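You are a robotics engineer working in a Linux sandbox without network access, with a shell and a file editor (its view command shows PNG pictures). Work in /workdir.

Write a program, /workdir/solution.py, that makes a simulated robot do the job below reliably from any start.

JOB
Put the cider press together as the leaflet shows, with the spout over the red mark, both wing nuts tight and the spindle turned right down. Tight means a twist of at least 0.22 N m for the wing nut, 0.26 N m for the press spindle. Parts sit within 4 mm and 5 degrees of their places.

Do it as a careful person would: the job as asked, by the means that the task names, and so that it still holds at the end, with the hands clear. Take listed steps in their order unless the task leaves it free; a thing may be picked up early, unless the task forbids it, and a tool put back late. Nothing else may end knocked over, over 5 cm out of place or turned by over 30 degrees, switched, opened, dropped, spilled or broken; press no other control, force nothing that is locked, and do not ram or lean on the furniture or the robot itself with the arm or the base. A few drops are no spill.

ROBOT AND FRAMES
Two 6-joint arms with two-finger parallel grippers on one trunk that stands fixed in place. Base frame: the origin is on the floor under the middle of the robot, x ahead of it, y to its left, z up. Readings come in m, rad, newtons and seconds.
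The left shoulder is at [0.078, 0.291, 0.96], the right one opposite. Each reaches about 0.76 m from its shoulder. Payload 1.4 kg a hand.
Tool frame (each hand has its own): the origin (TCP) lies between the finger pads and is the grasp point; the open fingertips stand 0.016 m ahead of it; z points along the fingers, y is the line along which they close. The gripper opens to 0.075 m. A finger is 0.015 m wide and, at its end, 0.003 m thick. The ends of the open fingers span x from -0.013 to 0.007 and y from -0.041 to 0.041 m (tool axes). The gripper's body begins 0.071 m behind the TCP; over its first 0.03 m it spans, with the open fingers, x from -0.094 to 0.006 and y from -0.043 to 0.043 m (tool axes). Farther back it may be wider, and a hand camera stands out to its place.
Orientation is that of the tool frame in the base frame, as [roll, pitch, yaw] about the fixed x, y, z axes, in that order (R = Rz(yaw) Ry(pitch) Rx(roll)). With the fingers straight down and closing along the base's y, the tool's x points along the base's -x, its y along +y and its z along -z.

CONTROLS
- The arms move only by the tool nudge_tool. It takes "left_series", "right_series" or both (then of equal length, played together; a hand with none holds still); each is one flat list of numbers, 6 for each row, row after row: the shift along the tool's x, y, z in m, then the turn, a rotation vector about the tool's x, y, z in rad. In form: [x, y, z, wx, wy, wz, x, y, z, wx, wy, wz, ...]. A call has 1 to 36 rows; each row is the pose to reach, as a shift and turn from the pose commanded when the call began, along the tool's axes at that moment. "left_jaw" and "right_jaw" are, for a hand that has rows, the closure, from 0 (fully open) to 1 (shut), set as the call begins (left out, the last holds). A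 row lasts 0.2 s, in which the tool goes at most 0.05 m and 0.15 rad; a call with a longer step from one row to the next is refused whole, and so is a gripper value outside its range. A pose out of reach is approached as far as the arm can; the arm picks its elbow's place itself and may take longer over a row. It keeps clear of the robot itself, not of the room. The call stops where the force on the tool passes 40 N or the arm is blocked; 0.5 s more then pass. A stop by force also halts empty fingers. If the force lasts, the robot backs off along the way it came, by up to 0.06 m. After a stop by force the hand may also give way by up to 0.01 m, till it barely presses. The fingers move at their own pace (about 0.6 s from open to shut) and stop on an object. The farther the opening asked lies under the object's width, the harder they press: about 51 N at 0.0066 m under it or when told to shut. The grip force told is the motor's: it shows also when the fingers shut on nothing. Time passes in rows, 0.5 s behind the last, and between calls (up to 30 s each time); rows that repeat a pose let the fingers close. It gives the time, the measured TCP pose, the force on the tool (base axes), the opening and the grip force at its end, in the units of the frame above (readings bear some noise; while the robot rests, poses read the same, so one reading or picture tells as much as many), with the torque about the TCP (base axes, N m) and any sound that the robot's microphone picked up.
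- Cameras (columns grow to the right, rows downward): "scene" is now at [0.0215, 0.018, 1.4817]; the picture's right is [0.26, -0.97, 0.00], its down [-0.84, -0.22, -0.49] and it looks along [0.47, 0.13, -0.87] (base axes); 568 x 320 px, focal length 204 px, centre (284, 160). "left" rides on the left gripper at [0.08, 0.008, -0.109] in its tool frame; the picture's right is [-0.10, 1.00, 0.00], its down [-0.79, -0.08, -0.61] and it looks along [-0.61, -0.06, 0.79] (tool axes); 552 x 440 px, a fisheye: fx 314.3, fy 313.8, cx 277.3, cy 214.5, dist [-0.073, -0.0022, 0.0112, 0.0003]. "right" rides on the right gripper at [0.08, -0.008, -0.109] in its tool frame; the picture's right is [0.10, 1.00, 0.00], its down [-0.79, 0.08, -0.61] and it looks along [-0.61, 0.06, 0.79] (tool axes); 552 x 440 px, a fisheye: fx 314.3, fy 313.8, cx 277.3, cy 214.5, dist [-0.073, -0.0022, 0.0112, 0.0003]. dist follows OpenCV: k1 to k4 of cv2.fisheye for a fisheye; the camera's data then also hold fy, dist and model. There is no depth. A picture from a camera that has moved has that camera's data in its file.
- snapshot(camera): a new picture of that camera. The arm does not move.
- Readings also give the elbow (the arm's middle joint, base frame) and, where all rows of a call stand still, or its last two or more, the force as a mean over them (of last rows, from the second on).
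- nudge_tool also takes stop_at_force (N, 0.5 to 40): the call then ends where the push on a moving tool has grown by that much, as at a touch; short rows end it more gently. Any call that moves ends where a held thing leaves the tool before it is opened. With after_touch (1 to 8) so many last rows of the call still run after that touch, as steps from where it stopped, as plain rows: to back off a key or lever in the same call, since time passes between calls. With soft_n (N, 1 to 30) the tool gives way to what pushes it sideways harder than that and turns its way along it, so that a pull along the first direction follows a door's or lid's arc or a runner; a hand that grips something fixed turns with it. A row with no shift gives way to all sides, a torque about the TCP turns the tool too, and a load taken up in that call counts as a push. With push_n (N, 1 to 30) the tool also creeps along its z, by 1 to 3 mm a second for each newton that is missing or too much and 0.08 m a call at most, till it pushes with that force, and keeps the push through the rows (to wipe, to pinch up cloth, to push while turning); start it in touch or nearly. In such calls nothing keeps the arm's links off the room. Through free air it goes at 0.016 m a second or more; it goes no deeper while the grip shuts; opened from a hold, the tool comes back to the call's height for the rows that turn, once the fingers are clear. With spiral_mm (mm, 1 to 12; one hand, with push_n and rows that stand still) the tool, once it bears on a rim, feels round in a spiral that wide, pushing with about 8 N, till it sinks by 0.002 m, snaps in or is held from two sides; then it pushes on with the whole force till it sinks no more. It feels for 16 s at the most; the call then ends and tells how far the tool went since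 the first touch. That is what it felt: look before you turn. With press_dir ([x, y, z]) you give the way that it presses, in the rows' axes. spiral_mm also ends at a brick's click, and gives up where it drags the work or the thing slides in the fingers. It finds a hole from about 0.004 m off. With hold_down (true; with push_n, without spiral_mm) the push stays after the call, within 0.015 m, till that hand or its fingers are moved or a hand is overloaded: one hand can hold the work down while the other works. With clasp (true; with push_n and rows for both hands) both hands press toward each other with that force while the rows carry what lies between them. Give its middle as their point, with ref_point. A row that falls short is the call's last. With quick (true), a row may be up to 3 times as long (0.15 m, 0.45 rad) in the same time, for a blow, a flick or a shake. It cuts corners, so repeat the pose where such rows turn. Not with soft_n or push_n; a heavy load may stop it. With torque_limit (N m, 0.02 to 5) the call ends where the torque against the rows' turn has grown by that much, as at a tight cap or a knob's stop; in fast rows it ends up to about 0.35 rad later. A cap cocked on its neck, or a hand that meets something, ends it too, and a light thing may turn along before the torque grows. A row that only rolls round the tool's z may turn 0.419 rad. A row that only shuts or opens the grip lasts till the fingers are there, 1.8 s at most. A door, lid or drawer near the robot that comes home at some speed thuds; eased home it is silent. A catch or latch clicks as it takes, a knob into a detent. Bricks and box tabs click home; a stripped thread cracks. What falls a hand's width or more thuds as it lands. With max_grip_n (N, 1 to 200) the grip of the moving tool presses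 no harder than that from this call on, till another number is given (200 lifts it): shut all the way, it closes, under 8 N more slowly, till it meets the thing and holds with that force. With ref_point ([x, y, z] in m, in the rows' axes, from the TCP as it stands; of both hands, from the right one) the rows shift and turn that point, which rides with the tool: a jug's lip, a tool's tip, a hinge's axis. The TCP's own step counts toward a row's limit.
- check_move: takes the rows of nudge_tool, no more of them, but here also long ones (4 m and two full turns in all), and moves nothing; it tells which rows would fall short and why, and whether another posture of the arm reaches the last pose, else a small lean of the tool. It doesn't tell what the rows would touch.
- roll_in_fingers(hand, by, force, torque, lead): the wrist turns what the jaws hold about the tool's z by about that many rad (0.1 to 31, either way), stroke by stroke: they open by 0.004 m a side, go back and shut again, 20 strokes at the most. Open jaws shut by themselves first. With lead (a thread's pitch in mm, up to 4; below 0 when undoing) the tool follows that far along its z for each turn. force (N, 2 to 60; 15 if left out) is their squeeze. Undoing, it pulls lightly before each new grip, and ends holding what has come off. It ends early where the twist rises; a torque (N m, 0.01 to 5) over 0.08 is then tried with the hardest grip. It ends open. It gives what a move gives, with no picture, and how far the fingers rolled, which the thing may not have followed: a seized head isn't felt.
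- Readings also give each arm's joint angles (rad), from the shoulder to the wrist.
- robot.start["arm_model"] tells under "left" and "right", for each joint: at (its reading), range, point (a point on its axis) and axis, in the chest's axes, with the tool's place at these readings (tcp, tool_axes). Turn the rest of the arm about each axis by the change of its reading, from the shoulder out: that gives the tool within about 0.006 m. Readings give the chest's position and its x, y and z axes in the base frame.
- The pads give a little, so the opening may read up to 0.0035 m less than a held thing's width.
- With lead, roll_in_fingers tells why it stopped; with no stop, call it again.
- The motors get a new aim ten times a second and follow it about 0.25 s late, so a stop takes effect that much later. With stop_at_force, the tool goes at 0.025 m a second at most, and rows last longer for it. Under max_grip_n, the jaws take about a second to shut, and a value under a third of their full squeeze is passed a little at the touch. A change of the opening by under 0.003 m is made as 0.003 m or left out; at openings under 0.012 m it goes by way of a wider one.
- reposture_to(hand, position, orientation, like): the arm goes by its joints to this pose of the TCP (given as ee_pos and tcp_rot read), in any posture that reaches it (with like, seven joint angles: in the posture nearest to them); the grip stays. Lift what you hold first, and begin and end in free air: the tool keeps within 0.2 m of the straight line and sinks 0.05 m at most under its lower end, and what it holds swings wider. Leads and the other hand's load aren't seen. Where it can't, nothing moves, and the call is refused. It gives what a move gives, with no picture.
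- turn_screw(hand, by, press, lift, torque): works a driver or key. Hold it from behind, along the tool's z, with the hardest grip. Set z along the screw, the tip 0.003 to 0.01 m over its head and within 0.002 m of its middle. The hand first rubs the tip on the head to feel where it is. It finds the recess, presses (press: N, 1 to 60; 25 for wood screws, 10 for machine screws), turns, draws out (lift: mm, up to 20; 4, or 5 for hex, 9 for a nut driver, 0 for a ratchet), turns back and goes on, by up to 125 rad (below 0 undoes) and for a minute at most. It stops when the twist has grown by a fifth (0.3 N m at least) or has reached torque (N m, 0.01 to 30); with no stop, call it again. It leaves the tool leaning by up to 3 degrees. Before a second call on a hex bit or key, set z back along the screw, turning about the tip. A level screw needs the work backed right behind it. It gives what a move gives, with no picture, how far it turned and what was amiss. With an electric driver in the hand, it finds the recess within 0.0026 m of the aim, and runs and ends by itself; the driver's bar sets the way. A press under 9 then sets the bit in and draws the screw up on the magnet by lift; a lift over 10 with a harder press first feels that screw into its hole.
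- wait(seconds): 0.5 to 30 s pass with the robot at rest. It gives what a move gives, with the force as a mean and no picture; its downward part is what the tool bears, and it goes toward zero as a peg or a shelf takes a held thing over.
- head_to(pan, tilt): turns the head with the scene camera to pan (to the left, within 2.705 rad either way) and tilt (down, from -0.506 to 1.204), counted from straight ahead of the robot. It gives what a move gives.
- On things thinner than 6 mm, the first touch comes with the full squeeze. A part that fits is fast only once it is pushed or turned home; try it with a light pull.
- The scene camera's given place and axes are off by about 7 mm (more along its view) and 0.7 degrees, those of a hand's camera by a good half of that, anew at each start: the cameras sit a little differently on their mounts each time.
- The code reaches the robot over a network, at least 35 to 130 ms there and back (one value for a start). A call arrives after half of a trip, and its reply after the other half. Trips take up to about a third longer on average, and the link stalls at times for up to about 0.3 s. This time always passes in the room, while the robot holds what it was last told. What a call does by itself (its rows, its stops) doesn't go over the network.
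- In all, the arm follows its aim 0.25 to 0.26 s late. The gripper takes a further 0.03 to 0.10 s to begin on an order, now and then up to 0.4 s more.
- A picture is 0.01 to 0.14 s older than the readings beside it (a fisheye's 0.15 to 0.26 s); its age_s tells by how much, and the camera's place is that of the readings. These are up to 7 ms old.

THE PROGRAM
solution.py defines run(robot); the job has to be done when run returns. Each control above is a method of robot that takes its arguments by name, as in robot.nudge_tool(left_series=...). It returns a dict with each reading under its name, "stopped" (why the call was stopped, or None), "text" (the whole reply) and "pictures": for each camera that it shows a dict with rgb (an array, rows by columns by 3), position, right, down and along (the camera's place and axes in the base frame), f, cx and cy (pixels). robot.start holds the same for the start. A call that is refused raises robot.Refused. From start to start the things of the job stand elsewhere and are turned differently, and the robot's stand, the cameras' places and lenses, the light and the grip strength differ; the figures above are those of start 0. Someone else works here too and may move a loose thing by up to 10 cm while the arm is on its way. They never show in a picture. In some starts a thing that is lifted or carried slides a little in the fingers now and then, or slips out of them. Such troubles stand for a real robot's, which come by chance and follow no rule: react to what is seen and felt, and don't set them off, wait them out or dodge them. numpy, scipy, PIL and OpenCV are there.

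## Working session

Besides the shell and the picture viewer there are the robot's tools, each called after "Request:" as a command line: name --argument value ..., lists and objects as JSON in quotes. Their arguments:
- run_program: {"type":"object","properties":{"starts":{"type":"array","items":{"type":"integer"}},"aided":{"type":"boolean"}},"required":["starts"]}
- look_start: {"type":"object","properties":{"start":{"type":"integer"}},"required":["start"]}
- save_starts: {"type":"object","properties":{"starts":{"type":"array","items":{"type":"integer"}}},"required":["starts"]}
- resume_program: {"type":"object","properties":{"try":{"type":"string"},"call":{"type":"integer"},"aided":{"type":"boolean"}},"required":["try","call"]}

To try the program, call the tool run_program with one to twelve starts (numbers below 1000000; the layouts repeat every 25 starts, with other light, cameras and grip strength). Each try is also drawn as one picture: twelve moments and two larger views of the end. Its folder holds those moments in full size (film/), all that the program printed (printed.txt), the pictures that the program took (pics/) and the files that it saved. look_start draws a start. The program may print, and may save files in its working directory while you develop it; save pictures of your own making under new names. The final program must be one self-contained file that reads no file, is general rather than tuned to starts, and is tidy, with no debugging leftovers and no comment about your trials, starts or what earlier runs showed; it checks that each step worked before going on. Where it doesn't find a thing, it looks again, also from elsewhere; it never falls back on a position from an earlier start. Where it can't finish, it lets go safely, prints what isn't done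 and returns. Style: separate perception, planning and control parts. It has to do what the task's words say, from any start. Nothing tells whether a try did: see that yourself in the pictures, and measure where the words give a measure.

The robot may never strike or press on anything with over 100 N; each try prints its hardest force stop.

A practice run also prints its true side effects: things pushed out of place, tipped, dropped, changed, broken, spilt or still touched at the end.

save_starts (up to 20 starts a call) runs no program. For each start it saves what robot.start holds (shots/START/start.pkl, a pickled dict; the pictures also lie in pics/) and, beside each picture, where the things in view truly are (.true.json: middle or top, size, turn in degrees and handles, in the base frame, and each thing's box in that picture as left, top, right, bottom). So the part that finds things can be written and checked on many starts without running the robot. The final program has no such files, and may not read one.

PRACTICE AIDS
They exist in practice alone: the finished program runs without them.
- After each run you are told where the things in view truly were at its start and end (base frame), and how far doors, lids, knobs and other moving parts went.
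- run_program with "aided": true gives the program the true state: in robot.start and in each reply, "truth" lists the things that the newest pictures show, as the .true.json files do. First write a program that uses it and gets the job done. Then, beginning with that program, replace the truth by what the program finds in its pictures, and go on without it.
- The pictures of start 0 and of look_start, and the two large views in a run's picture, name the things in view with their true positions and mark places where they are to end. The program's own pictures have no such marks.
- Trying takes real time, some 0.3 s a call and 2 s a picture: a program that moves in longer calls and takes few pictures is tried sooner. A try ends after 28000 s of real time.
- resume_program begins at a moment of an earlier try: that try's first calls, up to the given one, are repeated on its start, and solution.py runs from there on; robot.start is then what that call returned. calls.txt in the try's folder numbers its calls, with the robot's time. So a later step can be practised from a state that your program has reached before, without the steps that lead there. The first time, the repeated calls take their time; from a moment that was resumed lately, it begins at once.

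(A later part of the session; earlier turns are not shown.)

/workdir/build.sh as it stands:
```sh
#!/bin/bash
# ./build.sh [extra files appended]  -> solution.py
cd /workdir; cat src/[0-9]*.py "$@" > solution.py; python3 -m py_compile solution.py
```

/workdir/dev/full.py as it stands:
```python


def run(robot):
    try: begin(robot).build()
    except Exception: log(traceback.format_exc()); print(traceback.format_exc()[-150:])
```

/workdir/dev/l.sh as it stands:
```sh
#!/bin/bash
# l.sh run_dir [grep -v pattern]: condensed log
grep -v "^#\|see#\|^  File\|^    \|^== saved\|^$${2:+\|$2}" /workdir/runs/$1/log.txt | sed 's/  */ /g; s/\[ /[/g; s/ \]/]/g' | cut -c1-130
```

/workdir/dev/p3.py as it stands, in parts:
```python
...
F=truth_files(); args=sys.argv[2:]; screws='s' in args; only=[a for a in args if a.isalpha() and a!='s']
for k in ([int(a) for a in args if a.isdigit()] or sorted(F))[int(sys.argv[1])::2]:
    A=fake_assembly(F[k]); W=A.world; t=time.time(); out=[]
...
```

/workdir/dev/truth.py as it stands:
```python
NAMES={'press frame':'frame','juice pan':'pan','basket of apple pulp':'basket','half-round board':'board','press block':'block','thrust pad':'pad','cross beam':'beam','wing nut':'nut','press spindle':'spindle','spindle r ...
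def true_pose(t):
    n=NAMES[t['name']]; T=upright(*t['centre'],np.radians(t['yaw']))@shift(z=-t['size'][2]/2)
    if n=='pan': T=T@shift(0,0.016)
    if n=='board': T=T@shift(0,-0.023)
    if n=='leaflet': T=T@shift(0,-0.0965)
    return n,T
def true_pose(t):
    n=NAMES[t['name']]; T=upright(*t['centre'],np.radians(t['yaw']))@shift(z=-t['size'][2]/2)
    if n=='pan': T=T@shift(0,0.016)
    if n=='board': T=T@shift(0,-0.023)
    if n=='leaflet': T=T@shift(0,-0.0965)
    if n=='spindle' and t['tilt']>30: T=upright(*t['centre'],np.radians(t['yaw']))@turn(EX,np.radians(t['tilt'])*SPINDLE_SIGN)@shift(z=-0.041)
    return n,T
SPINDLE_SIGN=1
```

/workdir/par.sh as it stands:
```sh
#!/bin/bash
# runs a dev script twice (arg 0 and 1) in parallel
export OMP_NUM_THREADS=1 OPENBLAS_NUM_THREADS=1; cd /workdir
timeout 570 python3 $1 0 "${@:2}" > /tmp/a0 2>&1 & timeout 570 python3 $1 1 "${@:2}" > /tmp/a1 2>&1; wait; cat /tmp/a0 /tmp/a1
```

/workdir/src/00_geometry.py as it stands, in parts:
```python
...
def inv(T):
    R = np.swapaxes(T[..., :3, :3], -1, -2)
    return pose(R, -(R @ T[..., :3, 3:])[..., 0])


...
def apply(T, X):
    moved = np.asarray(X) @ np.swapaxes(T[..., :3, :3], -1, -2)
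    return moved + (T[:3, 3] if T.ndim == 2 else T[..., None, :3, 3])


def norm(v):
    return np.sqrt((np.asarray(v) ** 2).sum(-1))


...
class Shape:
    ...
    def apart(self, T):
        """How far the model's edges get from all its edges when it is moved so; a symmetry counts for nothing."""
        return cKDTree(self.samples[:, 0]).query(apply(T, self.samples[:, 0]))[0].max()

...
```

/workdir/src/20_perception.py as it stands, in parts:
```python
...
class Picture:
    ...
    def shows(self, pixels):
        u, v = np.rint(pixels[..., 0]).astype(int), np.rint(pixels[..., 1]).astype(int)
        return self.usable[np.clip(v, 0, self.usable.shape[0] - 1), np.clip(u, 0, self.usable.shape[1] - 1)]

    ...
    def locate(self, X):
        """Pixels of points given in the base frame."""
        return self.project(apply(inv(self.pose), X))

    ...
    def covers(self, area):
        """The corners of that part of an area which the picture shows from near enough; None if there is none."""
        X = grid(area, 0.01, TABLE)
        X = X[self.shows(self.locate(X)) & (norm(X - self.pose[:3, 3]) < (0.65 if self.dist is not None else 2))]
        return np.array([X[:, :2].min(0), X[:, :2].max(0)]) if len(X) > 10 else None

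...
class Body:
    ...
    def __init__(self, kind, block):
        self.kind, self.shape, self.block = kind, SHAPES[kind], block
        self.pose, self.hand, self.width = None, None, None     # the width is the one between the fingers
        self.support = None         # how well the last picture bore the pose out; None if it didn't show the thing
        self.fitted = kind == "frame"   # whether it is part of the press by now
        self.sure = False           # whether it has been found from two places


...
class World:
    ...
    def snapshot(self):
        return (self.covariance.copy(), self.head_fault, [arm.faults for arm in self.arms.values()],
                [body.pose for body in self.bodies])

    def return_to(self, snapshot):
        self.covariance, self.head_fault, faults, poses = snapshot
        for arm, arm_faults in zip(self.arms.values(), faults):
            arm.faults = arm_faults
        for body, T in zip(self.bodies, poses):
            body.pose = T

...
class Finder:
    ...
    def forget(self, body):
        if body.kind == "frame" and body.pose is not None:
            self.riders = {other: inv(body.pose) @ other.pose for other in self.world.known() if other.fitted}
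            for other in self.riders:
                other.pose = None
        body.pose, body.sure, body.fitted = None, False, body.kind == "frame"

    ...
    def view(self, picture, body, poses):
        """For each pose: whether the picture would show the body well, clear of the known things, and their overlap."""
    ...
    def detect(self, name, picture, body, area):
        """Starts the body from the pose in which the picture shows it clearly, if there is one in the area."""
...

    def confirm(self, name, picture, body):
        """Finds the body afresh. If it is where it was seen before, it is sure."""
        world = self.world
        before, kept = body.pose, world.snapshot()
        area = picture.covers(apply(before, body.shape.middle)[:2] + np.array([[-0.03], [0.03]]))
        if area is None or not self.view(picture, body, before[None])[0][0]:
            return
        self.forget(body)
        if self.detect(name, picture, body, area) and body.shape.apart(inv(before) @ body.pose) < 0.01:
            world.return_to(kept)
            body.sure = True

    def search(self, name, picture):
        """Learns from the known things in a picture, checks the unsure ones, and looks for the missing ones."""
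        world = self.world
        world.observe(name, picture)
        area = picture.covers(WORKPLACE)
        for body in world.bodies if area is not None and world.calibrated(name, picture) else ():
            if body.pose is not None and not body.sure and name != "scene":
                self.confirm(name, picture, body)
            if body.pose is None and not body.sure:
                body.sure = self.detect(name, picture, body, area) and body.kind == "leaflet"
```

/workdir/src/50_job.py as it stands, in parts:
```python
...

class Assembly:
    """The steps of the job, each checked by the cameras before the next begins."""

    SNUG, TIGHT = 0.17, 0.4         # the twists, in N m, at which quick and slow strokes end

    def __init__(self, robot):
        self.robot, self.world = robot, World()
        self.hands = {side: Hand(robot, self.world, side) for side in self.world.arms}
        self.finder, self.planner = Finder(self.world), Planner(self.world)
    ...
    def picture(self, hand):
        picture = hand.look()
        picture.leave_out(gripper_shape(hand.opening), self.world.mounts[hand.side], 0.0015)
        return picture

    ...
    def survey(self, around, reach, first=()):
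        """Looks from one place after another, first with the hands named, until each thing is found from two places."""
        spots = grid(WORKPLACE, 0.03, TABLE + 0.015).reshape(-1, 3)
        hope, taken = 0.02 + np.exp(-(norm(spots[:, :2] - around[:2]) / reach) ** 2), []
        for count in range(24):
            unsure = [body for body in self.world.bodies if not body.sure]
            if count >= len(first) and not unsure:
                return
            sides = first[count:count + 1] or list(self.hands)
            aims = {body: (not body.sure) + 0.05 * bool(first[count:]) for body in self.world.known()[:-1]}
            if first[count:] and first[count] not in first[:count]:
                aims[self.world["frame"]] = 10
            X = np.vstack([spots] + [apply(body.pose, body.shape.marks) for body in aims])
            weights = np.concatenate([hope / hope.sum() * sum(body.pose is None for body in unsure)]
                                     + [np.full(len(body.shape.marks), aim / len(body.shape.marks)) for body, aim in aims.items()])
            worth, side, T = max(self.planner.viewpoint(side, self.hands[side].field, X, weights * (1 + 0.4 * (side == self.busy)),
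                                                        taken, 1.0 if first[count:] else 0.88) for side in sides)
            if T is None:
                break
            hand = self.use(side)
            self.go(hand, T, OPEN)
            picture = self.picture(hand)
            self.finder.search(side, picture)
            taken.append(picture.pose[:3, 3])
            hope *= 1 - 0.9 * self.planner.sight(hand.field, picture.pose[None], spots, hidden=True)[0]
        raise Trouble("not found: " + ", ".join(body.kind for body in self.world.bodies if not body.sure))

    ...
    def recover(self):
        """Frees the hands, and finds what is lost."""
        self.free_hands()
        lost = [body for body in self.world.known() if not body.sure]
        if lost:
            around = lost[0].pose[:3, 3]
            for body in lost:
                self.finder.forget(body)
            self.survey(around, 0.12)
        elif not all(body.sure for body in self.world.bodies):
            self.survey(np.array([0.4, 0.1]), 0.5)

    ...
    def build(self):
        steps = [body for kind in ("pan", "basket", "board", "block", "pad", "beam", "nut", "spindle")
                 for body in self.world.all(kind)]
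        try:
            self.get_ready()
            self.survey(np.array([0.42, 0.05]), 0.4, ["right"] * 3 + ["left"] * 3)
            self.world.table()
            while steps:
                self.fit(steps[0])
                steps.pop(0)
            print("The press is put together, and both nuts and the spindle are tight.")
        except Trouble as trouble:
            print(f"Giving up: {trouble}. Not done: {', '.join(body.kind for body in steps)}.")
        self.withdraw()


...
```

```bash
cd /workdir; for d in runs/020*; do echo $d; dev/l.sh $(basename $d) | grep -v "^PRINT The" | cut -d' ' -f2- | sed 's/^search #[0-9]* //' | tr '\n' ';'; echo; done; sed -n 34,56p /tmp/top.txt
```

```text
runs/020_start52
scene fLpbb........ [2 1 149] (18s);right FLpbbr..bspnn [25 2 112] (14s);right FLpbBR..B.PNN [28 -17 108] (12s);right FLpBBR..BsPNN [27 16 117] (6s);left FLpBBR..BSPNN [40 23 107] (3s);left FLPBBR..BSPNN [32 53 112] (4s);left FLPBBRbbBSPNN [35 -3 114] (3s);right FLPBBRBBBSPNN [45 -37 104] (2s);survey done at 120s real 325 cpu 67 ;5 6 4 5 4 4 4 5 3 6 4 3 4;
runs/020_start53
scene fLpbb........ [3 1 149] (17s);right FLpBbrb..s.nn [25 7 114] (15s);right FLpBBRBbbs.NN [41 -14 111] (10s);right FLpBBRBBBSpNN [49 -27 108] (5s);left FLpBBRBBBSpNN [15 12 114] ;left FLpBBRBBBSPNN [22 -19 111] ;left FLPBBRBBBSPNN [45 42 114] (2s);survey done at 91s real 276 cpu 56 ;3 5 7 6 3 4 3 2 3 4 1 2 2;
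runs/020_start55
scene fLpbbrbbbs... [3 1 150] (20s);right FLPbbRbbBSpnn [26 8 113] (12s);right FLPbBRBBBSPnN [40 -14 111] (5s);right FLPbBRBBBSPNN [36 -33 111] ;left FLPbBRBBBSPNN [28 23 112] ;left FLPBBRBBBSPNN [44 27 107] ;left FLPBBRBBBSPNN [36 -2 112] ;survey done at 79s real 240 cpu 45 ;4 9 2 5 4 4 5 4 4 10 3 3 4;
runs/020_start63
scene fLpbbrbbbs... [2 1 149] (19s);right FLPbbrbbBs... [18 7 111] (9s);right FLPbBRBBBS.n. [31 -17 116] (9s);right FLPbBRBBBS.Nn [18 -26 107] (4s);left FLPbBRBBBS.Nn [13 -1 119] (2s);left FLPBBRBBBS.Nn [58 21 112] (3s);left FLPBBRBBBS.NN [25 -6 109] (2s);left FLPBBRBBBS.NN [36 33 105] (2s);left FLPBBRBBBS.NN [25 27 106] (2s);left FLPBBRBBBS.NN [44 18 107] (2s);left FLPBBRBBBS.NN [32 23 115] (2s);left FLPBBRBBBSpNN [39 -1 99] (2s);left FLPBBRBBBSPNN [37 -26 102] ;survey done at 127s real 324 cpu 67 ;3 4 3 3 1 2 1 1 1 3 1 1 1;
runs/020_start67
scene fLpbbrbb.s... [3 1 148] (20s);right FLpBbRBB.s.n. [31 14 111] (13s);right FLpBBRBBbSpN. [46 -1 110] (8s);right FLpBBRBBBSPNn [49 -28 108] (5s);left FLpBBRBBBSPNn [56 30 121] ;left FLPBBRBBBSPNn [34 38 111] (3s);left FLPBBRBBBSPNN [39 -12 112] ;survey done at 100s real 278 cpu 54 ;3 6 5 3 2 2 1 2 2 10 2 2 2;
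runs/020_start68
scene fLpbb........ [3 1 148] (16s);right FLpBB.b..s.n. [33 7 115] (13s);right FLpBBrB.bSpN. [35 -29 111] (11s);right FLpBBRB.BSPNn [50 -27 114] (7s);left FLpBBRB.BSPNn [44 16 115] (2s);left FLPBBRB.BSPNn [27 25 109] (3s);left FLPBBRB.BSPN. [25 -7 109] (3s);left FLPBBRBbBSPN. [19 22 102] (4s);left FLPBBRBBBSPN. [40 3 101] (3s);left FLPBBRBBBSPN. [41 34 112] (2s);left FLPBBRBBBSPN. [12 30 108] (2s);left FLPBBRBBBSPN. [27 1 103] (2s);left FLPBBRBBBSPN. [57 14 108] (2s);left FLPBBRBBBSPN. [31 14 103] (2s);left FLPBBRBBBSPN. [23 44 107] (2s);right FLPBBRBBBSPNn [52 3 113] (2s);right FLPBBRBBBSPNn [42 -3 110] ;right FLPBBRBBBSPNn [50 4 96] ;left FLPBBRBBBSPNn [50 23 99] ;right FLPBBRBBBSPNn [51 -3 105] ;right FLPBBRBBBSPNn [60 -10 104] ;right FLPBBRBBBSPNn [44 -13 104] ;right FLPBBRBBBSPNn [52 -22 100] ;right FLPBBRBBBSPNn [39 -2 93] ;right FLPBBRBBBSPNn [44 -1 119] ;survey: not found: nut;Giving up: not found: nut. Not done: pan, basket, board, board, block, pad, beam, nut, nut, spindle.;2 5 2 3 1 2 3 1 3 6 2 2 261;
runs/020_start70
scene fLpb.rbbbs... [4 1 148] (19s);right fLpB.RbbBSpn. [39 2 111] (11s);right FLpB.RBBBSPNn [42 -17 111] (6s);right FLpB.RBBBSPNN [16 -6 111] ;left FLpB.RBBBSPNN [32 46 115] ;left FLPB.RBBBSPNN [26 51 108] (3s);left FLPB.RBBBSPNN [36 27 110] ;left FLPBbRBBBSPNN [26 24 103] (2s);left FLPBBRBBBSPNN [22 14 102] ;survey done at 102s real 283 cpu 53 ;2 3 4 3 2 2 1 1 2 9 1 1 1;
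runs/020_start71
scene fLpbbrbb.s... [3 1 148] (19s);right fLpBBRbb.Sp.. [36 -15 111] (9s);right fLpBBRBB.SPnn [41 -30 115] (8s);right fLpBBRBBbSPNN [32 -35 112] (4s);left fLpBBRBBbSPNN [45 14 113] (3s);left FLpBBRBBbSPNN [22 25 111] (3s);left FLPBBRBBbSPNN [36 25 115] (3s);right FLPBBRBBBSPNN [51 -40 104] (2s);survey done at 104s real 281 cpu 57 ;2 4 3 3 2 3 2 3 3 9 1 2 2;
runs/020_start72
scene fLpbbr...s... [3 1 148] (18s);right FLpBbR..bs.nn [33 14 110] (14s);right FLpBBR..bs.NN [33 -16 116] (10s);right FLpBBR..BS.NN [26 5 113] (8s);left FLpBBRb.BS.NN [57 29 120] (3s);left FLPBBRb.BS.NN [33 38 111] (5s);left FLPBBRBbBS.NN [57 0 112] (3s);right FLPBBRBBBS.NN [54 -24 102] (4s);right FLPBBRBBBSpNN [27 -30 108] (2s);right FLPBBRBBBSPNN [33 -37 102] ;survey done at 136s real 358 cpu 74 ;3 4 2 3 3 3 2 2 2 8 2 2 2;
runs/020_start73
scene fLpbbrbb..... [3 1 148] (18s);right FLpBBRbb...n. [32 8 115] (11s);right FLpBBRBBbspNn [33 -30 109] (11s);right FLpBBRBBBsPNN [49 -27 115] (4s);left FLpBBRBBBSPNN [57 29 120] (2s);left FLPBBRBBBSPNN [35 38 110] (3s);left FLPBBRBBBSPNN [57 1 111] ;survey done at 101s real 277 cpu 54 ;3 6 2 3 2 3 1 2 2 4 3 6 3;
08:11:38
%Cpu(s):  0.0 us,  2.4 sy,  0.0 ni, 95.1 id,  0.0 wa,  0.0 hi,  0.0 si,  2.4 st 
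MiB Mem :   3984.7 total,   3149.3 free,    682.6 used,    374.3 buff/cache     
MiB Swap:      0.0 total,      0.0 free,      0.0 used.   3302.2 avail Mem 

  PID USER      PR  NI    VIRT    RES    SHR S  %CPU  %MEM     TIME+ COMMAND
    1 root      10 -10   71024  17808  10124 S   0.0   0.4   1:30.34 process_a+
    2 root      20   0       0      0      0 S   0.0   0.0   0:00.01 kthreadd
    3 root      20   0       0      0      0 S   0.0   0.0   0:00.00 pool_work+
    4 root       0 -20       0      0      0 I   0.0   0.0   0:00.00 kworker/R+
    5 root       0 -20       0      0      0 I   0.0   0.0   0:00.00 kworker/R+
08:12:09
%Cpu(s): 93.6 us,  4.3 sy,  0.0 ni,  0.0 id,  0.0 wa,  0.0 hi,  0.0 si,  2.1 st 
MiB Mem :   3984.7 total,   2556.0 free,   1259.2 used,    391.2 buff/cache     
MiB Swap:      0.0 total,      0.0 free,      0.0 used.   2725.5 avail Mem 

  PID USER      PR  NI    VIRT    RES    SHR S  %CPU  %MEM     TIME+ COMMAND
 6277 agent     20   0  564364 187468  55132 R  29.8   4.6   0:10.55 python3.13
 6303 agent     20   0  528440 147696  51364 R  29.8   3.6   0:02.29 python3.13
 6323 agent     20   0  527656 146332  50752 R  29.8   3.6   0:01.81 python3.13
 6260 agent     20   0  564368 187520  55168 R  25.5   4.6   0:11.50 python3.13
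 6281 agent     20   0  553436 176616  55204 R  25.5   4.3   0:08.52 python3.13
08:12:39
```

```bash
cd /workdir
python3 - <<'E'
p='src/20_perception.py'; s=open(p).read()
a=s.index('    def confirm('); b=s.index('    def search(')
s=s[:a]+'''    def confirm(self, name, picture, body):
        """Finds the body afresh. If it is where it was seen before, it is sure; if it stays unseen, it is given up."""
        world, middle = self.world, apply(body.pose, body.shape.middle)
        before, kept, misses = body.pose, world.snapshot(), body.misses + picture.shows(picture.locate(middle))
        area = picture.covers(middle[:2] + np.array([[-0.03], [0.03]]))
        if area is not None and self.view(picture, body, before[None])[0][0]:
            self.forget(body)
            found = self.detect(name, picture, body, area)
            if found and body.shape.apart(inv(before) @ body.pose) > 0.01:
                return
            world.return_to(kept)
            body.sure, misses = found, misses + 2
        body.misses = misses
        if misses > 4 and not body.sure:
            self.forget(body)

'''+s[b:]
s=s.replace("body.pose, body.sure, body.fitted = None, False, body.kind == \"frame\"","body.pose, body.sure, body.misses, body.fitted = None, False, 0, body.kind == \"frame\"")
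s=s.replace('''        self.sure = False           # whether it has been found from two places
''','''        self.sure, self.misses = False, 0   # whether it has been found from two places, and how often that failed
''')
open(p,'w').write(s)
p='src/50_job.py'; s=open(p).read()
s=s.replace("0.02 + np.exp(-(norm(spots[:, :2] - around[:2]) / reach) ** 2), []","0.01 + np.exp(-norm((spots[:, :2] - around[:2]) / reach) ** 4), []")
s=s.replace("self.survey(around, 0.12)","self.survey(around, 0.13)")
s=s.replace("self.survey(np.array([0.4, 0.1]), 0.5)","self.survey(*NEAR_HANDS)").replace("self.survey(np.array([0.42, 0.05]), 0.4, [","self.survey(*NEAR_HANDS, [")
s=s.replace('''class Assembly:''','''NEAR_HANDS = np.array([(0.43, -0.03), (0.3, 0.48)])     # the middle and the half axes of the area that is searched first


class Assembly:''')
open(p,'w').write(s)
E
sed -i 's/^for k in (/import resource\nfor k in (/; $ a builtins.print("rss",resource.getrusage(0).ru_maxrss//1024)' dev/p3.py; ./par.sh dev/p3.py
```

```text
0 pan l8|bas l22(15s)|boa l22|boa r15|blo r15|pad r15|bea l0|nut r15|nut r30|spi l22 38s sim 251s
2 pan l22(18s)|bas l38|boa r45|boa r30r38|blo l15|pad l23|bea l38|nut l22|nut r30|spi !no hand gets at X 42s sim 246s
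4 pan l8(23s)|bas l38|boa l8|boa l8|blo l38|pad l38|bea l0|nut l15|nut l38|spi l30 45s sim 235s
6 pan l15(16s)|bas l30|boa l8|boa l22|blo r0l8|pad r38|bea l0|nut r30|nut l8|spi l70l22 42s sim 299s
8 pan l22(16s)|bas l8|boa l0|boa r8l8|blo l8|pad l30|bea l8|nut r22|nut l45|spi l33 42s sim 272s
10 pan l8(17s)|bas l30|boa l8|boa l8|blo l22|pad r8l0(10s)|bea l22|nut r38|nut r8l15(11s)|spi !no hand gets at X(18s) 70s sim 274s
12 pan l8(20s)|bas l22|boa l0|boa l0|blo r0l8|pad l22|bea l22|nut r30|nut r8l15(11s)|spi r34l22 59s sim 322s
14 pan l15(16s)|bas l8(10s)|boa r7r30|boa r22|blo r22|pad l0|bea l0|nut l15|nut l30|spi l22 46s sim 254s
16 pan l15(10s)|bas l38|boa l8|boa l8|blo l15|pad l22|bea r30l15|nut r38|nut r0l15|spi r40l22 43s sim 331s
18 pan l22(15s)|bas l23|boa l22|boa r22|blo !no hand gets at X|pad r22|bea r38|nut r22|nut l45|spi l46l30 34s sim 236s
20 pan l22(9s)|bas l22|boa l22|boa l30|blo l8|pad l0|bea l22|nut l8|nut l15|spi l16l22 40s sim 249s
22 pan l8|bas l30|boa r38|boa r30l38|blo l8|pad r8l0(10s)|bea l23|nut l30|nut l22|spi !no hand gets at X(19s) 53s sim 265s
1 pan l22(18s)|bas l22|boa l0|boa l8|blo l0|pad l30|bea l8|nut r38|nut r8l15(8s)|spi r30l30(8s) 58s sim 299s
3 pan l15(12s)|bas l22|boa l8|boa r0l23|blo !no hand gets at X|pad l22|bea l0|nut l15|nut l30|spi l40l22 40s sim 267s
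5 pan l38|bas l30(10s)|boa r22|boa r30|blo l0|pad l0|bea l30|nut r22|nut l45|spi !no hand gets at X(18s) 48s sim 222s
7 pan l7(27s)|bas l8|boa l8|boa r37|blo l8|pad l0|bea l15|nut r38|nut r0l15(8s)|spi r36l38 61s sim 308s
9 pan l8(19s)|bas l30|boa l8|boa l23|blo !no hand gets at X|pad l0|bea l8|nut r30|nut l8|spi r45 43s sim 229s
11 pan l22(15s)|bas l23|boa r45|boa l8|blo l15|pad r38|bea l38|nut r30|nut r45l23(11s)|spi !no hand gets at X 47s sim 264s
13 pan l15|bas l30(13s)|boa r0|boa r23|blo !no hand gets at X|pad r15|bea l8|nut r15|nut r30|spi r16 36s sim 213s
15 pan l8(31s)|bas l23|boa l8|boa l23|blo r15l8|pad l38|bea l22|nut r38|nut l45|spi !no hand gets at X(18s) 77s sim 255s
/workdir/src/40_control.py:47: UserWarning: Gimbal lock detected. Setting third angle to zero since it is not possible to uniquely determine all angles.
  self._read(self.robot.nudge_tool(**options))
17 pan l8(30s)|bas !no hand gets at X|boa l8|boa l8|blo r30r45|pad r38|bea l22|nut r30|nut r0l15|spi r6 55s sim 272s
19 pan l8l15|bas l30|boa l8|boa r8l8|blo l15|pad l8|bea !no hand gets at X|nut l30|nut l38|spi r61l23 28s sim 287s
21 pan l22(24s)|bas l30|boa r30|boa r22|blo r30|pad l15|bea r45|nut r22|nut r45|spi l34l30 49s sim 268s
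```

```bash
cd /workdir && sed -i 's/builtins.print("rss"/builtins.print("rss"/' dev/p3.py && ./par.sh dev/p3.py 12 24 spindle pan nut 2>&1 | tail; ./build.sh dev/hooks.py dev/full.py; free -m | head -2
```

```text
12 pan l8(20s)|nut r30|nut r8l15(11s)|spi r28l22 39s sim 155s
rss 335
24 pan l22(8s)|nut l8|nut l15|spi l11(12s) 26s sim 97s
rss 187
               total        used        free      shared  buff/cache   available
Mem:            3984         378        3544          13         285        3606
```

```bash
cd /workdir && ls && wc -l src/*.py dev/hooks.py dev/full.py && cat dev/full.py && cat build.sh && free -m
```

```text
__pycache__
build.sh
cache
dev
par.sh
pics
runs
shots
solution.py
src
start0
tools_list.py
view
   222 src/00_geometry.py
   337 src/10_models.py
   570 src/20_perception.py
   359 src/30_planning.py
   125 src/40_control.py
   344 src/50_job.py
   108 dev/hooks.py
     5 dev/full.py
  2070 total


def run(robot):
    try: begin(robot).build()
    except Exception: log(traceback.format_exc()); print(traceback.format_exc()[-150:])
#!/bin/bash
# ./build.sh [extra files appended]  -> solution.py
cd /workdir; cat src/[0-9]*.py "$@" > solution.py; python3 -m py_compile solution.py
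               total        used        free      shared  buff/cache   available
Mem:            3984         281        3784          13          85        3703
Swap:              0           0           0
```

```bash
cd /workdir && cat src/50_job.py
```

```text
# ======================================================================== the job

NEAR_HANDS = np.array([(0.43, -0.03), (0.3, 0.48)])     # the middle and the half axes of the area that is searched first


class Assembly:
    """The steps of the job, each checked by the cameras before the next begins."""

    SNUG, TIGHT = 0.17, 0.4         # the twists, in N m, at which quick and slow strokes end

    def __init__(self, robot):
        self.robot, self.world = robot, World()
        self.hands = {side: Hand(robot, self.world, side) for side in self.world.arms}
        self.finder, self.planner = Finder(self.world), Planner(self.world)
        self.busy, self.grasp = "left", None

    # ---- getting about and looking

    def go(self, hand, T, opening=None):
        q, margin = hand.arm.joints(T)
        if margin < 0:
            raise Trouble(f"a pose is out of the {hand.side} arm's reach")
        route = Route(self.planner, hand.side, q, hand.opening if opening is None else opening)
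        path = route.find()
        hand.travel(path, min(2.5 * route.berth, 0.025 if route.load else 0.04), opening)

    def park(self, hand):
        T = hand.arm.overhead(0.22, 0.5 * hand.arm.sign, 1.06)
        if gap(hand.tool, T)[0] > 0.05:
            self.go(hand, T, OPEN)

    def use(self, side):
        """The hand of that side, with the other one out of its way."""
        for hand in self.hands.values():
            if hand.side != side:
                self.park(hand)
        self.busy = side
        return self.hands[side]

    def picture(self, hand):
        picture = hand.look()
        picture.leave_out(gripper_shape(hand.opening), self.world.mounts[hand.side], 0.0015)
        return picture

    def look(self, hand, *expected, picture=None):
        """Learns from a picture, and makes sure that the things are about where they are expected."""
        self.world.observe(hand.side, picture or self.picture(hand), expected)
        for body in expected:
            if body.support is not None and body.support < World.AGREES:
                raise Trouble(f"the {body.kind} isn't where it should be", body)

    # ---- finding the things

    def get_ready(self):
        """Takes both hands out of the head camera's view, and finds the tall things with it."""
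        for hand in self.hands.values():
            x, y, z = hand.tool[:3, 3]
            hand.travel(np.linspace(hand.joints, hand.arm.joints(hand.arm.overhead(x, y, max(z, 1.04)))[0], 20), opening=OPEN)
        for hand in self.hands.values():
            first = hand.look()
            self.park(hand)
            hand.learn_mount([first, hand.look()])
        for pan, tilt in ((0.15, 1.0), (0.0, 0.9), (0.35, 1.15), (-0.15, 1.1)):
            self.robot.head_to(pan=pan, tilt=tilt)
            self.robot.wait(seconds=0.5)
            self.finder.search("scene", Picture(self.robot.snapshot(camera="scene")["pictures"]["scene"]))
            if self.world["frame"].pose is not None and self.world["leaflet"].pose is not None:
                return
        raise Trouble("the frame and the leaflet aren't both to be seen")

    def survey(self, around, reach, first=()):
        """Looks from one place after another, first with the hands named, until each thing is found from two places."""
        spots = grid(WORKPLACE, 0.03, TABLE + 0.015).reshape(-1, 3)
        hope, taken = 0.01 + np.exp(-norm((spots[:, :2] - around[:2]) / reach) ** 4), []
        for count in range(24):
            unsure = [body for body in self.world.bodies if not body.sure]
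            if count >= len(first) and not unsure:
                return
            sides = first[count:count + 1] or list(self.hands)
            aims = {body: (not body.sure) + 0.05 * bool(first[count:]) for body in self.world.known()[:-1]}
            if first[count:] and first[count] not in first[:count]:
                aims[self.world["frame"]] = 10
            X = np.vstack([spots] + [apply(body.pose, body.shape.marks) for body in aims])
            weights = np.concatenate([hope / hope.sum() * sum(body.pose is None for body in unsure)]
                                     + [np.full(len(body.shape.marks), aim / len(body.shape.marks)) for body, aim in aims.items()])
            worth, side, T = max(self.planner.viewpoint(side, self.hands[side].field, X, weights * (1 + 0.4 * (side == self.busy)),
                                                        taken, 1.0 if first[count:] else 0.88) for side in sides)
            if T is None:
                break
            hand = self.use(side)
            self.go(hand, T, OPEN)
            picture = self.picture(hand)
            self.finder.search(side, picture)
            taken.append(picture.pose[:3, 3])
            hope *= 1 - 0.9 * self.planner.sight(hand.field, picture.pose[None], spots, hidden=True)[0]
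        raise Trouble("not found: " + ", ".join(body.kind for body in self.world.bodies if not body.sure))

    # ---- taking and placing

    def pick(self, hand, body, grasp, rise):
        self.go(hand, body.pose @ grasp.pose @ shift(z=-BACK), grasp.opening)
        self.world.shake(body, resting(0.001, 0.02))
        self.look(hand, body)
        if self.planner.rate_grasps(hand.side, body, select(grasp, None), body.pose[None], rise, 0.3)[0, 0] == np.inf:
            raise Trouble(f"the {body.kind} calls for another grasp")
        self.grasp = grasp
        hand.glide(body.pose @ grasp.pose @ shift(z=-BACK / 2))
        hand.glide(body.pose @ grasp.pose, 0.008, 0.002)
        self.look(hand, body)
        if gap(hand.tool, body.pose @ grasp.pose)[0] > 0.0015:
            hand.glide(body.pose @ grasp.pose, tolerance=0.0015)
        self.pinch(hand, body, grasp)
        self.world.take(body, hand.side, grasp)
        hand.glide(shift(z=rise) @ hand.tool, 0.008)
        self.look(hand, body)

    def pinch(self, hand, body, grasp):
        hand.grip(0)
        if abs(hand.opening - grasp.width + 0.001) > 0.0035:
            raise Trouble(f"the fingers didn't get the {body.kind}", body)

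    def bring(self, hand, body, goal, tolerance):
        hand.glide(goal @ inv(body.pose), 0.005, tolerance, body.pose[:3, 3])

    def line_up(self, hand, body, goal, entry, aside):
        """Holds the body just above the way into its goal, until a picture shows that it is lined up."""
        for _ in range(3):
            self.bring(hand, body, pose(p=aside + (entry + 0.003) * EZ) @ goal(), 0.001)
            self.look(hand, body)
            if norm((self.world.place_of(body) - goal())[:2, 3] - aside[:2]) < 0.0009:
                break

    def enters(self, hand, body, goal, entry, aside):
        """Lowers the body a little into its way in, and tells whether it went."""
        start = pose(p=aside + max(entry - 0.006, 0) * EZ) @ goal()
        hand.slide(start @ inv(body.pose), 0.003)
        self.world.slide(body, 0.0005, 0.02)
        self.look(hand, body)
        ends = apply(self.world.place_of(body), body.shape.bulk) - apply(start, body.shape.bulk)
        return ends[:, 2].max() < 0.0035

    def seat(self, hand, body):
        """Brings the held body into the press. Tells whether the hand can reach its seat as it holds it."""
        frame = self.world["frame"]
        for attempt in range(4):
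            poses, entry = seats(self.world, body)
            index = self.planner.best_place(body, self.grasp, poses, entry + HOVER)
            if index is None:
                return False

            def goal():
                return seats(self.world, body)[0][index]

            self.go(hand, shift(z=entry + HOVER) @ goal() @ inv(body.pose))
            self.world.slide(body, 0.0005, 0.015)
            self.look(hand, body, frame)
            aside = 0.0008 * bool(attempt) * apply(turn(EZ, 2.1 * attempt), EX)
            self.line_up(hand, body, goal, entry, aside)
            if entry < 0.004 or self.enters(hand, body, goal, entry, aside):
                break
            hand.glide(shift(z=HOVER) @ hand.tool, 0.005)
            self.world.shake(frame, resting(0.001, 0.01))
            self.look(hand, body, frame)
        else:
            return False
        if body.kind in ("pan", "basket", "board"):
            self.bring(hand, body, shift(z=0.002) @ goal(), 0.001)
        hand.slide(shift(z=-0.0025 if body.kind in THREADS else -0.0015) @ goal() @ inv(body.pose), 0.005)
        rest = goal()
        if body.kind in THREADS:
            run = self.planner.runs(hand.side, body, held_as(body, self.grasp), plumb(self.world.place_of(body)), np.pi)[0][0]
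            if run > STEP:
                rest = rest @ screwed(body.kind, self.twist(hand, body, run, 0.025, self.SNUG, 0.002)[0])
        self.let_go(hand, body, rest[2, 3], frame)
        return True

    def set_aside(self, hand, body, spot=None):
        """Stands the held body on the table, at the given spot if the hand gets it there."""
        if spot is None or self.planner.best_place(body, self.grasp, spot[None], LIFT) is None:
            spots = self.planner.free_spots(body, 300)
            index = self.planner.best_place(body, self.grasp, spots, LIFT)
            if index is None:
                raise Trouble(f"no place to put the {body.kind} down")
            spot = spots[index]
        self.go(hand, shift(z=LIFT) @ spot @ inv(body.pose))
        self.look(hand, body)
        hand.glide(shift(z=0.004) @ spot @ inv(body.pose), 0.008)
        hand.slide(shift(z=-0.0015) @ spot @ inv(body.pose), 0.005)
        self.let_go(hand, body, spot[2, 3])

    def let_go(self, hand, body, height, base=None):
        """Opens the fingers, draws them back, and looks whether the body stands as it should or lies askew."""
        left = self.world.place_of(body)
        self.world.put(body, left, np.zeros(6))
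        hand.grip(self.grasp.opening)
        hand.back_off(-BACK * hand.tool[:3, 2])
        self.world.shake(self.world["frame"], resting(0.0007, 0.007))
        self.world.put(body, upright(*left[:2, 3], height, yaw_of(left)), resting(0.0015, 0.03, 0.0005, 0.005), base)
        picture = self.picture(hand)
        self.world.doubt(hand.side, picture, body, [0.003, 0.003, 0.003, 0.1, 0.1, 0.05])
        body.fitted, self.grasp = base is not None, None
        self.look(hand, body, *([base] if base else []), picture=picture)

    def sits(self, body):
        """Whether the body was seen in its seat."""
        if not body.fitted or body.support is None:
            return False
        miss = to_twist(inv(nearest_seat(self.world, body)) @ body.pose)
        return norm(miss[:2]) < 0.0028 and miss[2] < 0.002 and norm(miss[3:5]) < 0.06 and abs(miss[5]) < 0.06

    def carry(self, body):
        """One move of the body: into the press if it can be had so, or else to a spot from which it can."""
        goals, entry = seats(self.world, body)
        move = self.planner.transfer(body, goals, entry + HOVER)
        if move is None:
            raise Trouble(f"no hand gets at the {body.kind}")
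        hand = self.use(move.side)
        self.pick(hand, body, move.grasp, entry + HOVER if body.fitted else LIFT)
        if not (move.final and self.seat(hand, body)):
            self.set_aside(hand, body, None if move.final else move.goal)

    # ---- screws

    def twist(self, hand, body, angle, speed, limit, push=0.0):
        """Turns the pinched screw clockwise. Returns by how much, and whether the twist reached the limit."""
        axis, before = plumb(self.world.place_of(body)), hand.tool
        share = np.linspace(0, 1, 25)[1:]
        way = shift(z=-push * np.minimum(8 * share, 1)) @ axis @ screwed(body.kind, share * angle) @ inv(axis) @ before
        stopped = hand.follow(way, speed, torque_limit=limit)
        return angle / 2 + wrap(-yaw_of(hand.tool @ inv(before)) - angle / 2), "torque grew" in (stopped or "")

    def see_screw(self, hand, body):
        """Looks at a screw on its thread; if it isn't turned as expected, tries all the ways it could be."""
        frame, picture = self.world["frame"], self.picture(hand)
        self.world.observe(hand.side, picture, [frame])
        if body.support is not None and body.support < World.AGREES + 0.1:
            seat = nearest_seat(self.world, body)
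            heights = np.arange(seat[2, 3], TABLE + THREADS[body.kind].home - 0.002, -0.004)
            poses = [body.pose] + [upright(*seat[:2, 3], z, yaw) for z in heights for yaw in np.arange(10) * np.pi / 10]
            self.world.choose(hand.side, picture, body, poses, resting(0.0005, 0.12, 0.0015, 0.005), frame)
            self.look(hand, body, picture=picture)

    def stroke(self, body, most, speed, limit, push):
        """Pinches the screw, turns it as far as the arm or the limit lets, and lets go."""
        side, grasp, run = self.planner.stroke(body, most, self.busy)
        hand = self.use(side)
        self.go(hand, shift(z=CLEAR) @ plumb(body.pose) @ grasp.pose, grasp.opening)
        self.see_screw(hand, body)
        self.grasp = grasp
        hand.glide(plumb(body.pose) @ grasp.pose, 0.008, 0.0012)
        self.pinch(hand, body, grasp)
        turned, firm = self.twist(hand, body, run - 0.03, speed, limit, push)
        held = abs(hand.opening - grasp.width + 0.001) < 0.0035
        hand.grip(grasp.opening)
        hand.back_off(CLEAR * EZ)
        self.grasp = None
        after = plumb(body.pose) @ screwed(body.kind, turned)
        after[:2, 3] = nearest_seat(self.world, body)[:2, 3]
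        self.world.put(body, after, resting(0.0004, 0.06 if held else 0.3, 0.0008, 0.004), self.world["frame"])
        self.world.shake(self.world["frame"], resting(0.0007, 0.007))
        return turned, firm and held

    def screw_down(self, body):
        """Turns the screw till it is home and holds against the full twist."""
        thread, total, snug = THREADS[body.kind], 0.0, False
        most = 2 * np.pi * (4 + (body.pose[2, 3] - TABLE - thread.home) / thread.pitch)
        for _ in range(80):
            if snug:
                turned, firm = self.stroke(body, 0.9, 0.008, self.TIGHT, 0.0)
            else:
                turned, firm = self.stroke(body, 3.4, 0.035, self.SNUG, 0.0025 if total < 7 else 0.0005)
            total += turned
            if snug and firm and body.pose[2, 3] - TABLE < thread.home + 0.003:
                return
            snug = firm
            if total > most:
                break
        raise Trouble(f"the {body.kind} doesn't get tight")

    # ---- the whole

    def free_hands(self):
        """Puts down what a hand holds, or else draws the hand away from what it was at."""
        hand = self.hands[self.busy]
        if self.world.load(hand.side):
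            self.set_aside(hand, self.world.load(hand.side))
        elif self.grasp:
            hand.grip(self.grasp.opening)
            hand.back_off(-BACK * hand.tool[:3, 2], LIFT * EZ)
        self.grasp = None

    def recover(self):
        """Frees the hands, and finds what is lost."""
        self.free_hands()
        lost = [body for body in self.world.known() if not body.sure]
        if lost:
            around = lost[0].pose[:3, 3]
            for body in lost:
                self.finder.forget(body)
            self.survey(around, 0.13)
        elif not all(body.sure for body in self.world.bodies):
            self.survey(*NEAR_HANDS)

    def fit(self, body):
        for _ in range(10):
            try:
                self.recover()
                if not self.sits(body):
                    self.carry(body)
                if self.sits(body):
                    return self.screw_down(body) if body.kind in THREADS else None
            except Trouble as trouble:
                print(f"Trying again: {trouble}.")
                for lost in trouble.lost:
                    lost.sure = False
        raise Trouble(f"the {body.kind} didn't get into its place")

    def withdraw(self):
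        for step in [self.free_hands] + [functools.partial(self.park, hand) for hand in self.hands.values()]:
            try:
                step()
            except Trouble as trouble:
                print(f"While withdrawing: {trouble}.")

    def build(self):
        steps = [body for kind in ("pan", "basket", "board", "block", "pad", "beam", "nut", "spindle")
                 for body in self.world.all(kind)]
        try:
            self.get_ready()
            self.survey(*NEAR_HANDS, ["right"] * 3 + ["left"] * 3)
            self.world.table()
            while steps:
                self.fit(steps[0])
                steps.pop(0)
            print("The press is put together, and both nuts and the spindle are tight.")
        except Trouble as trouble:
            print(f"Giving up: {trouble}. Not done: {', '.join(body.kind for body in steps)}.")
        self.withdraw()


def run(robot):
    Assembly(robot).build()
```

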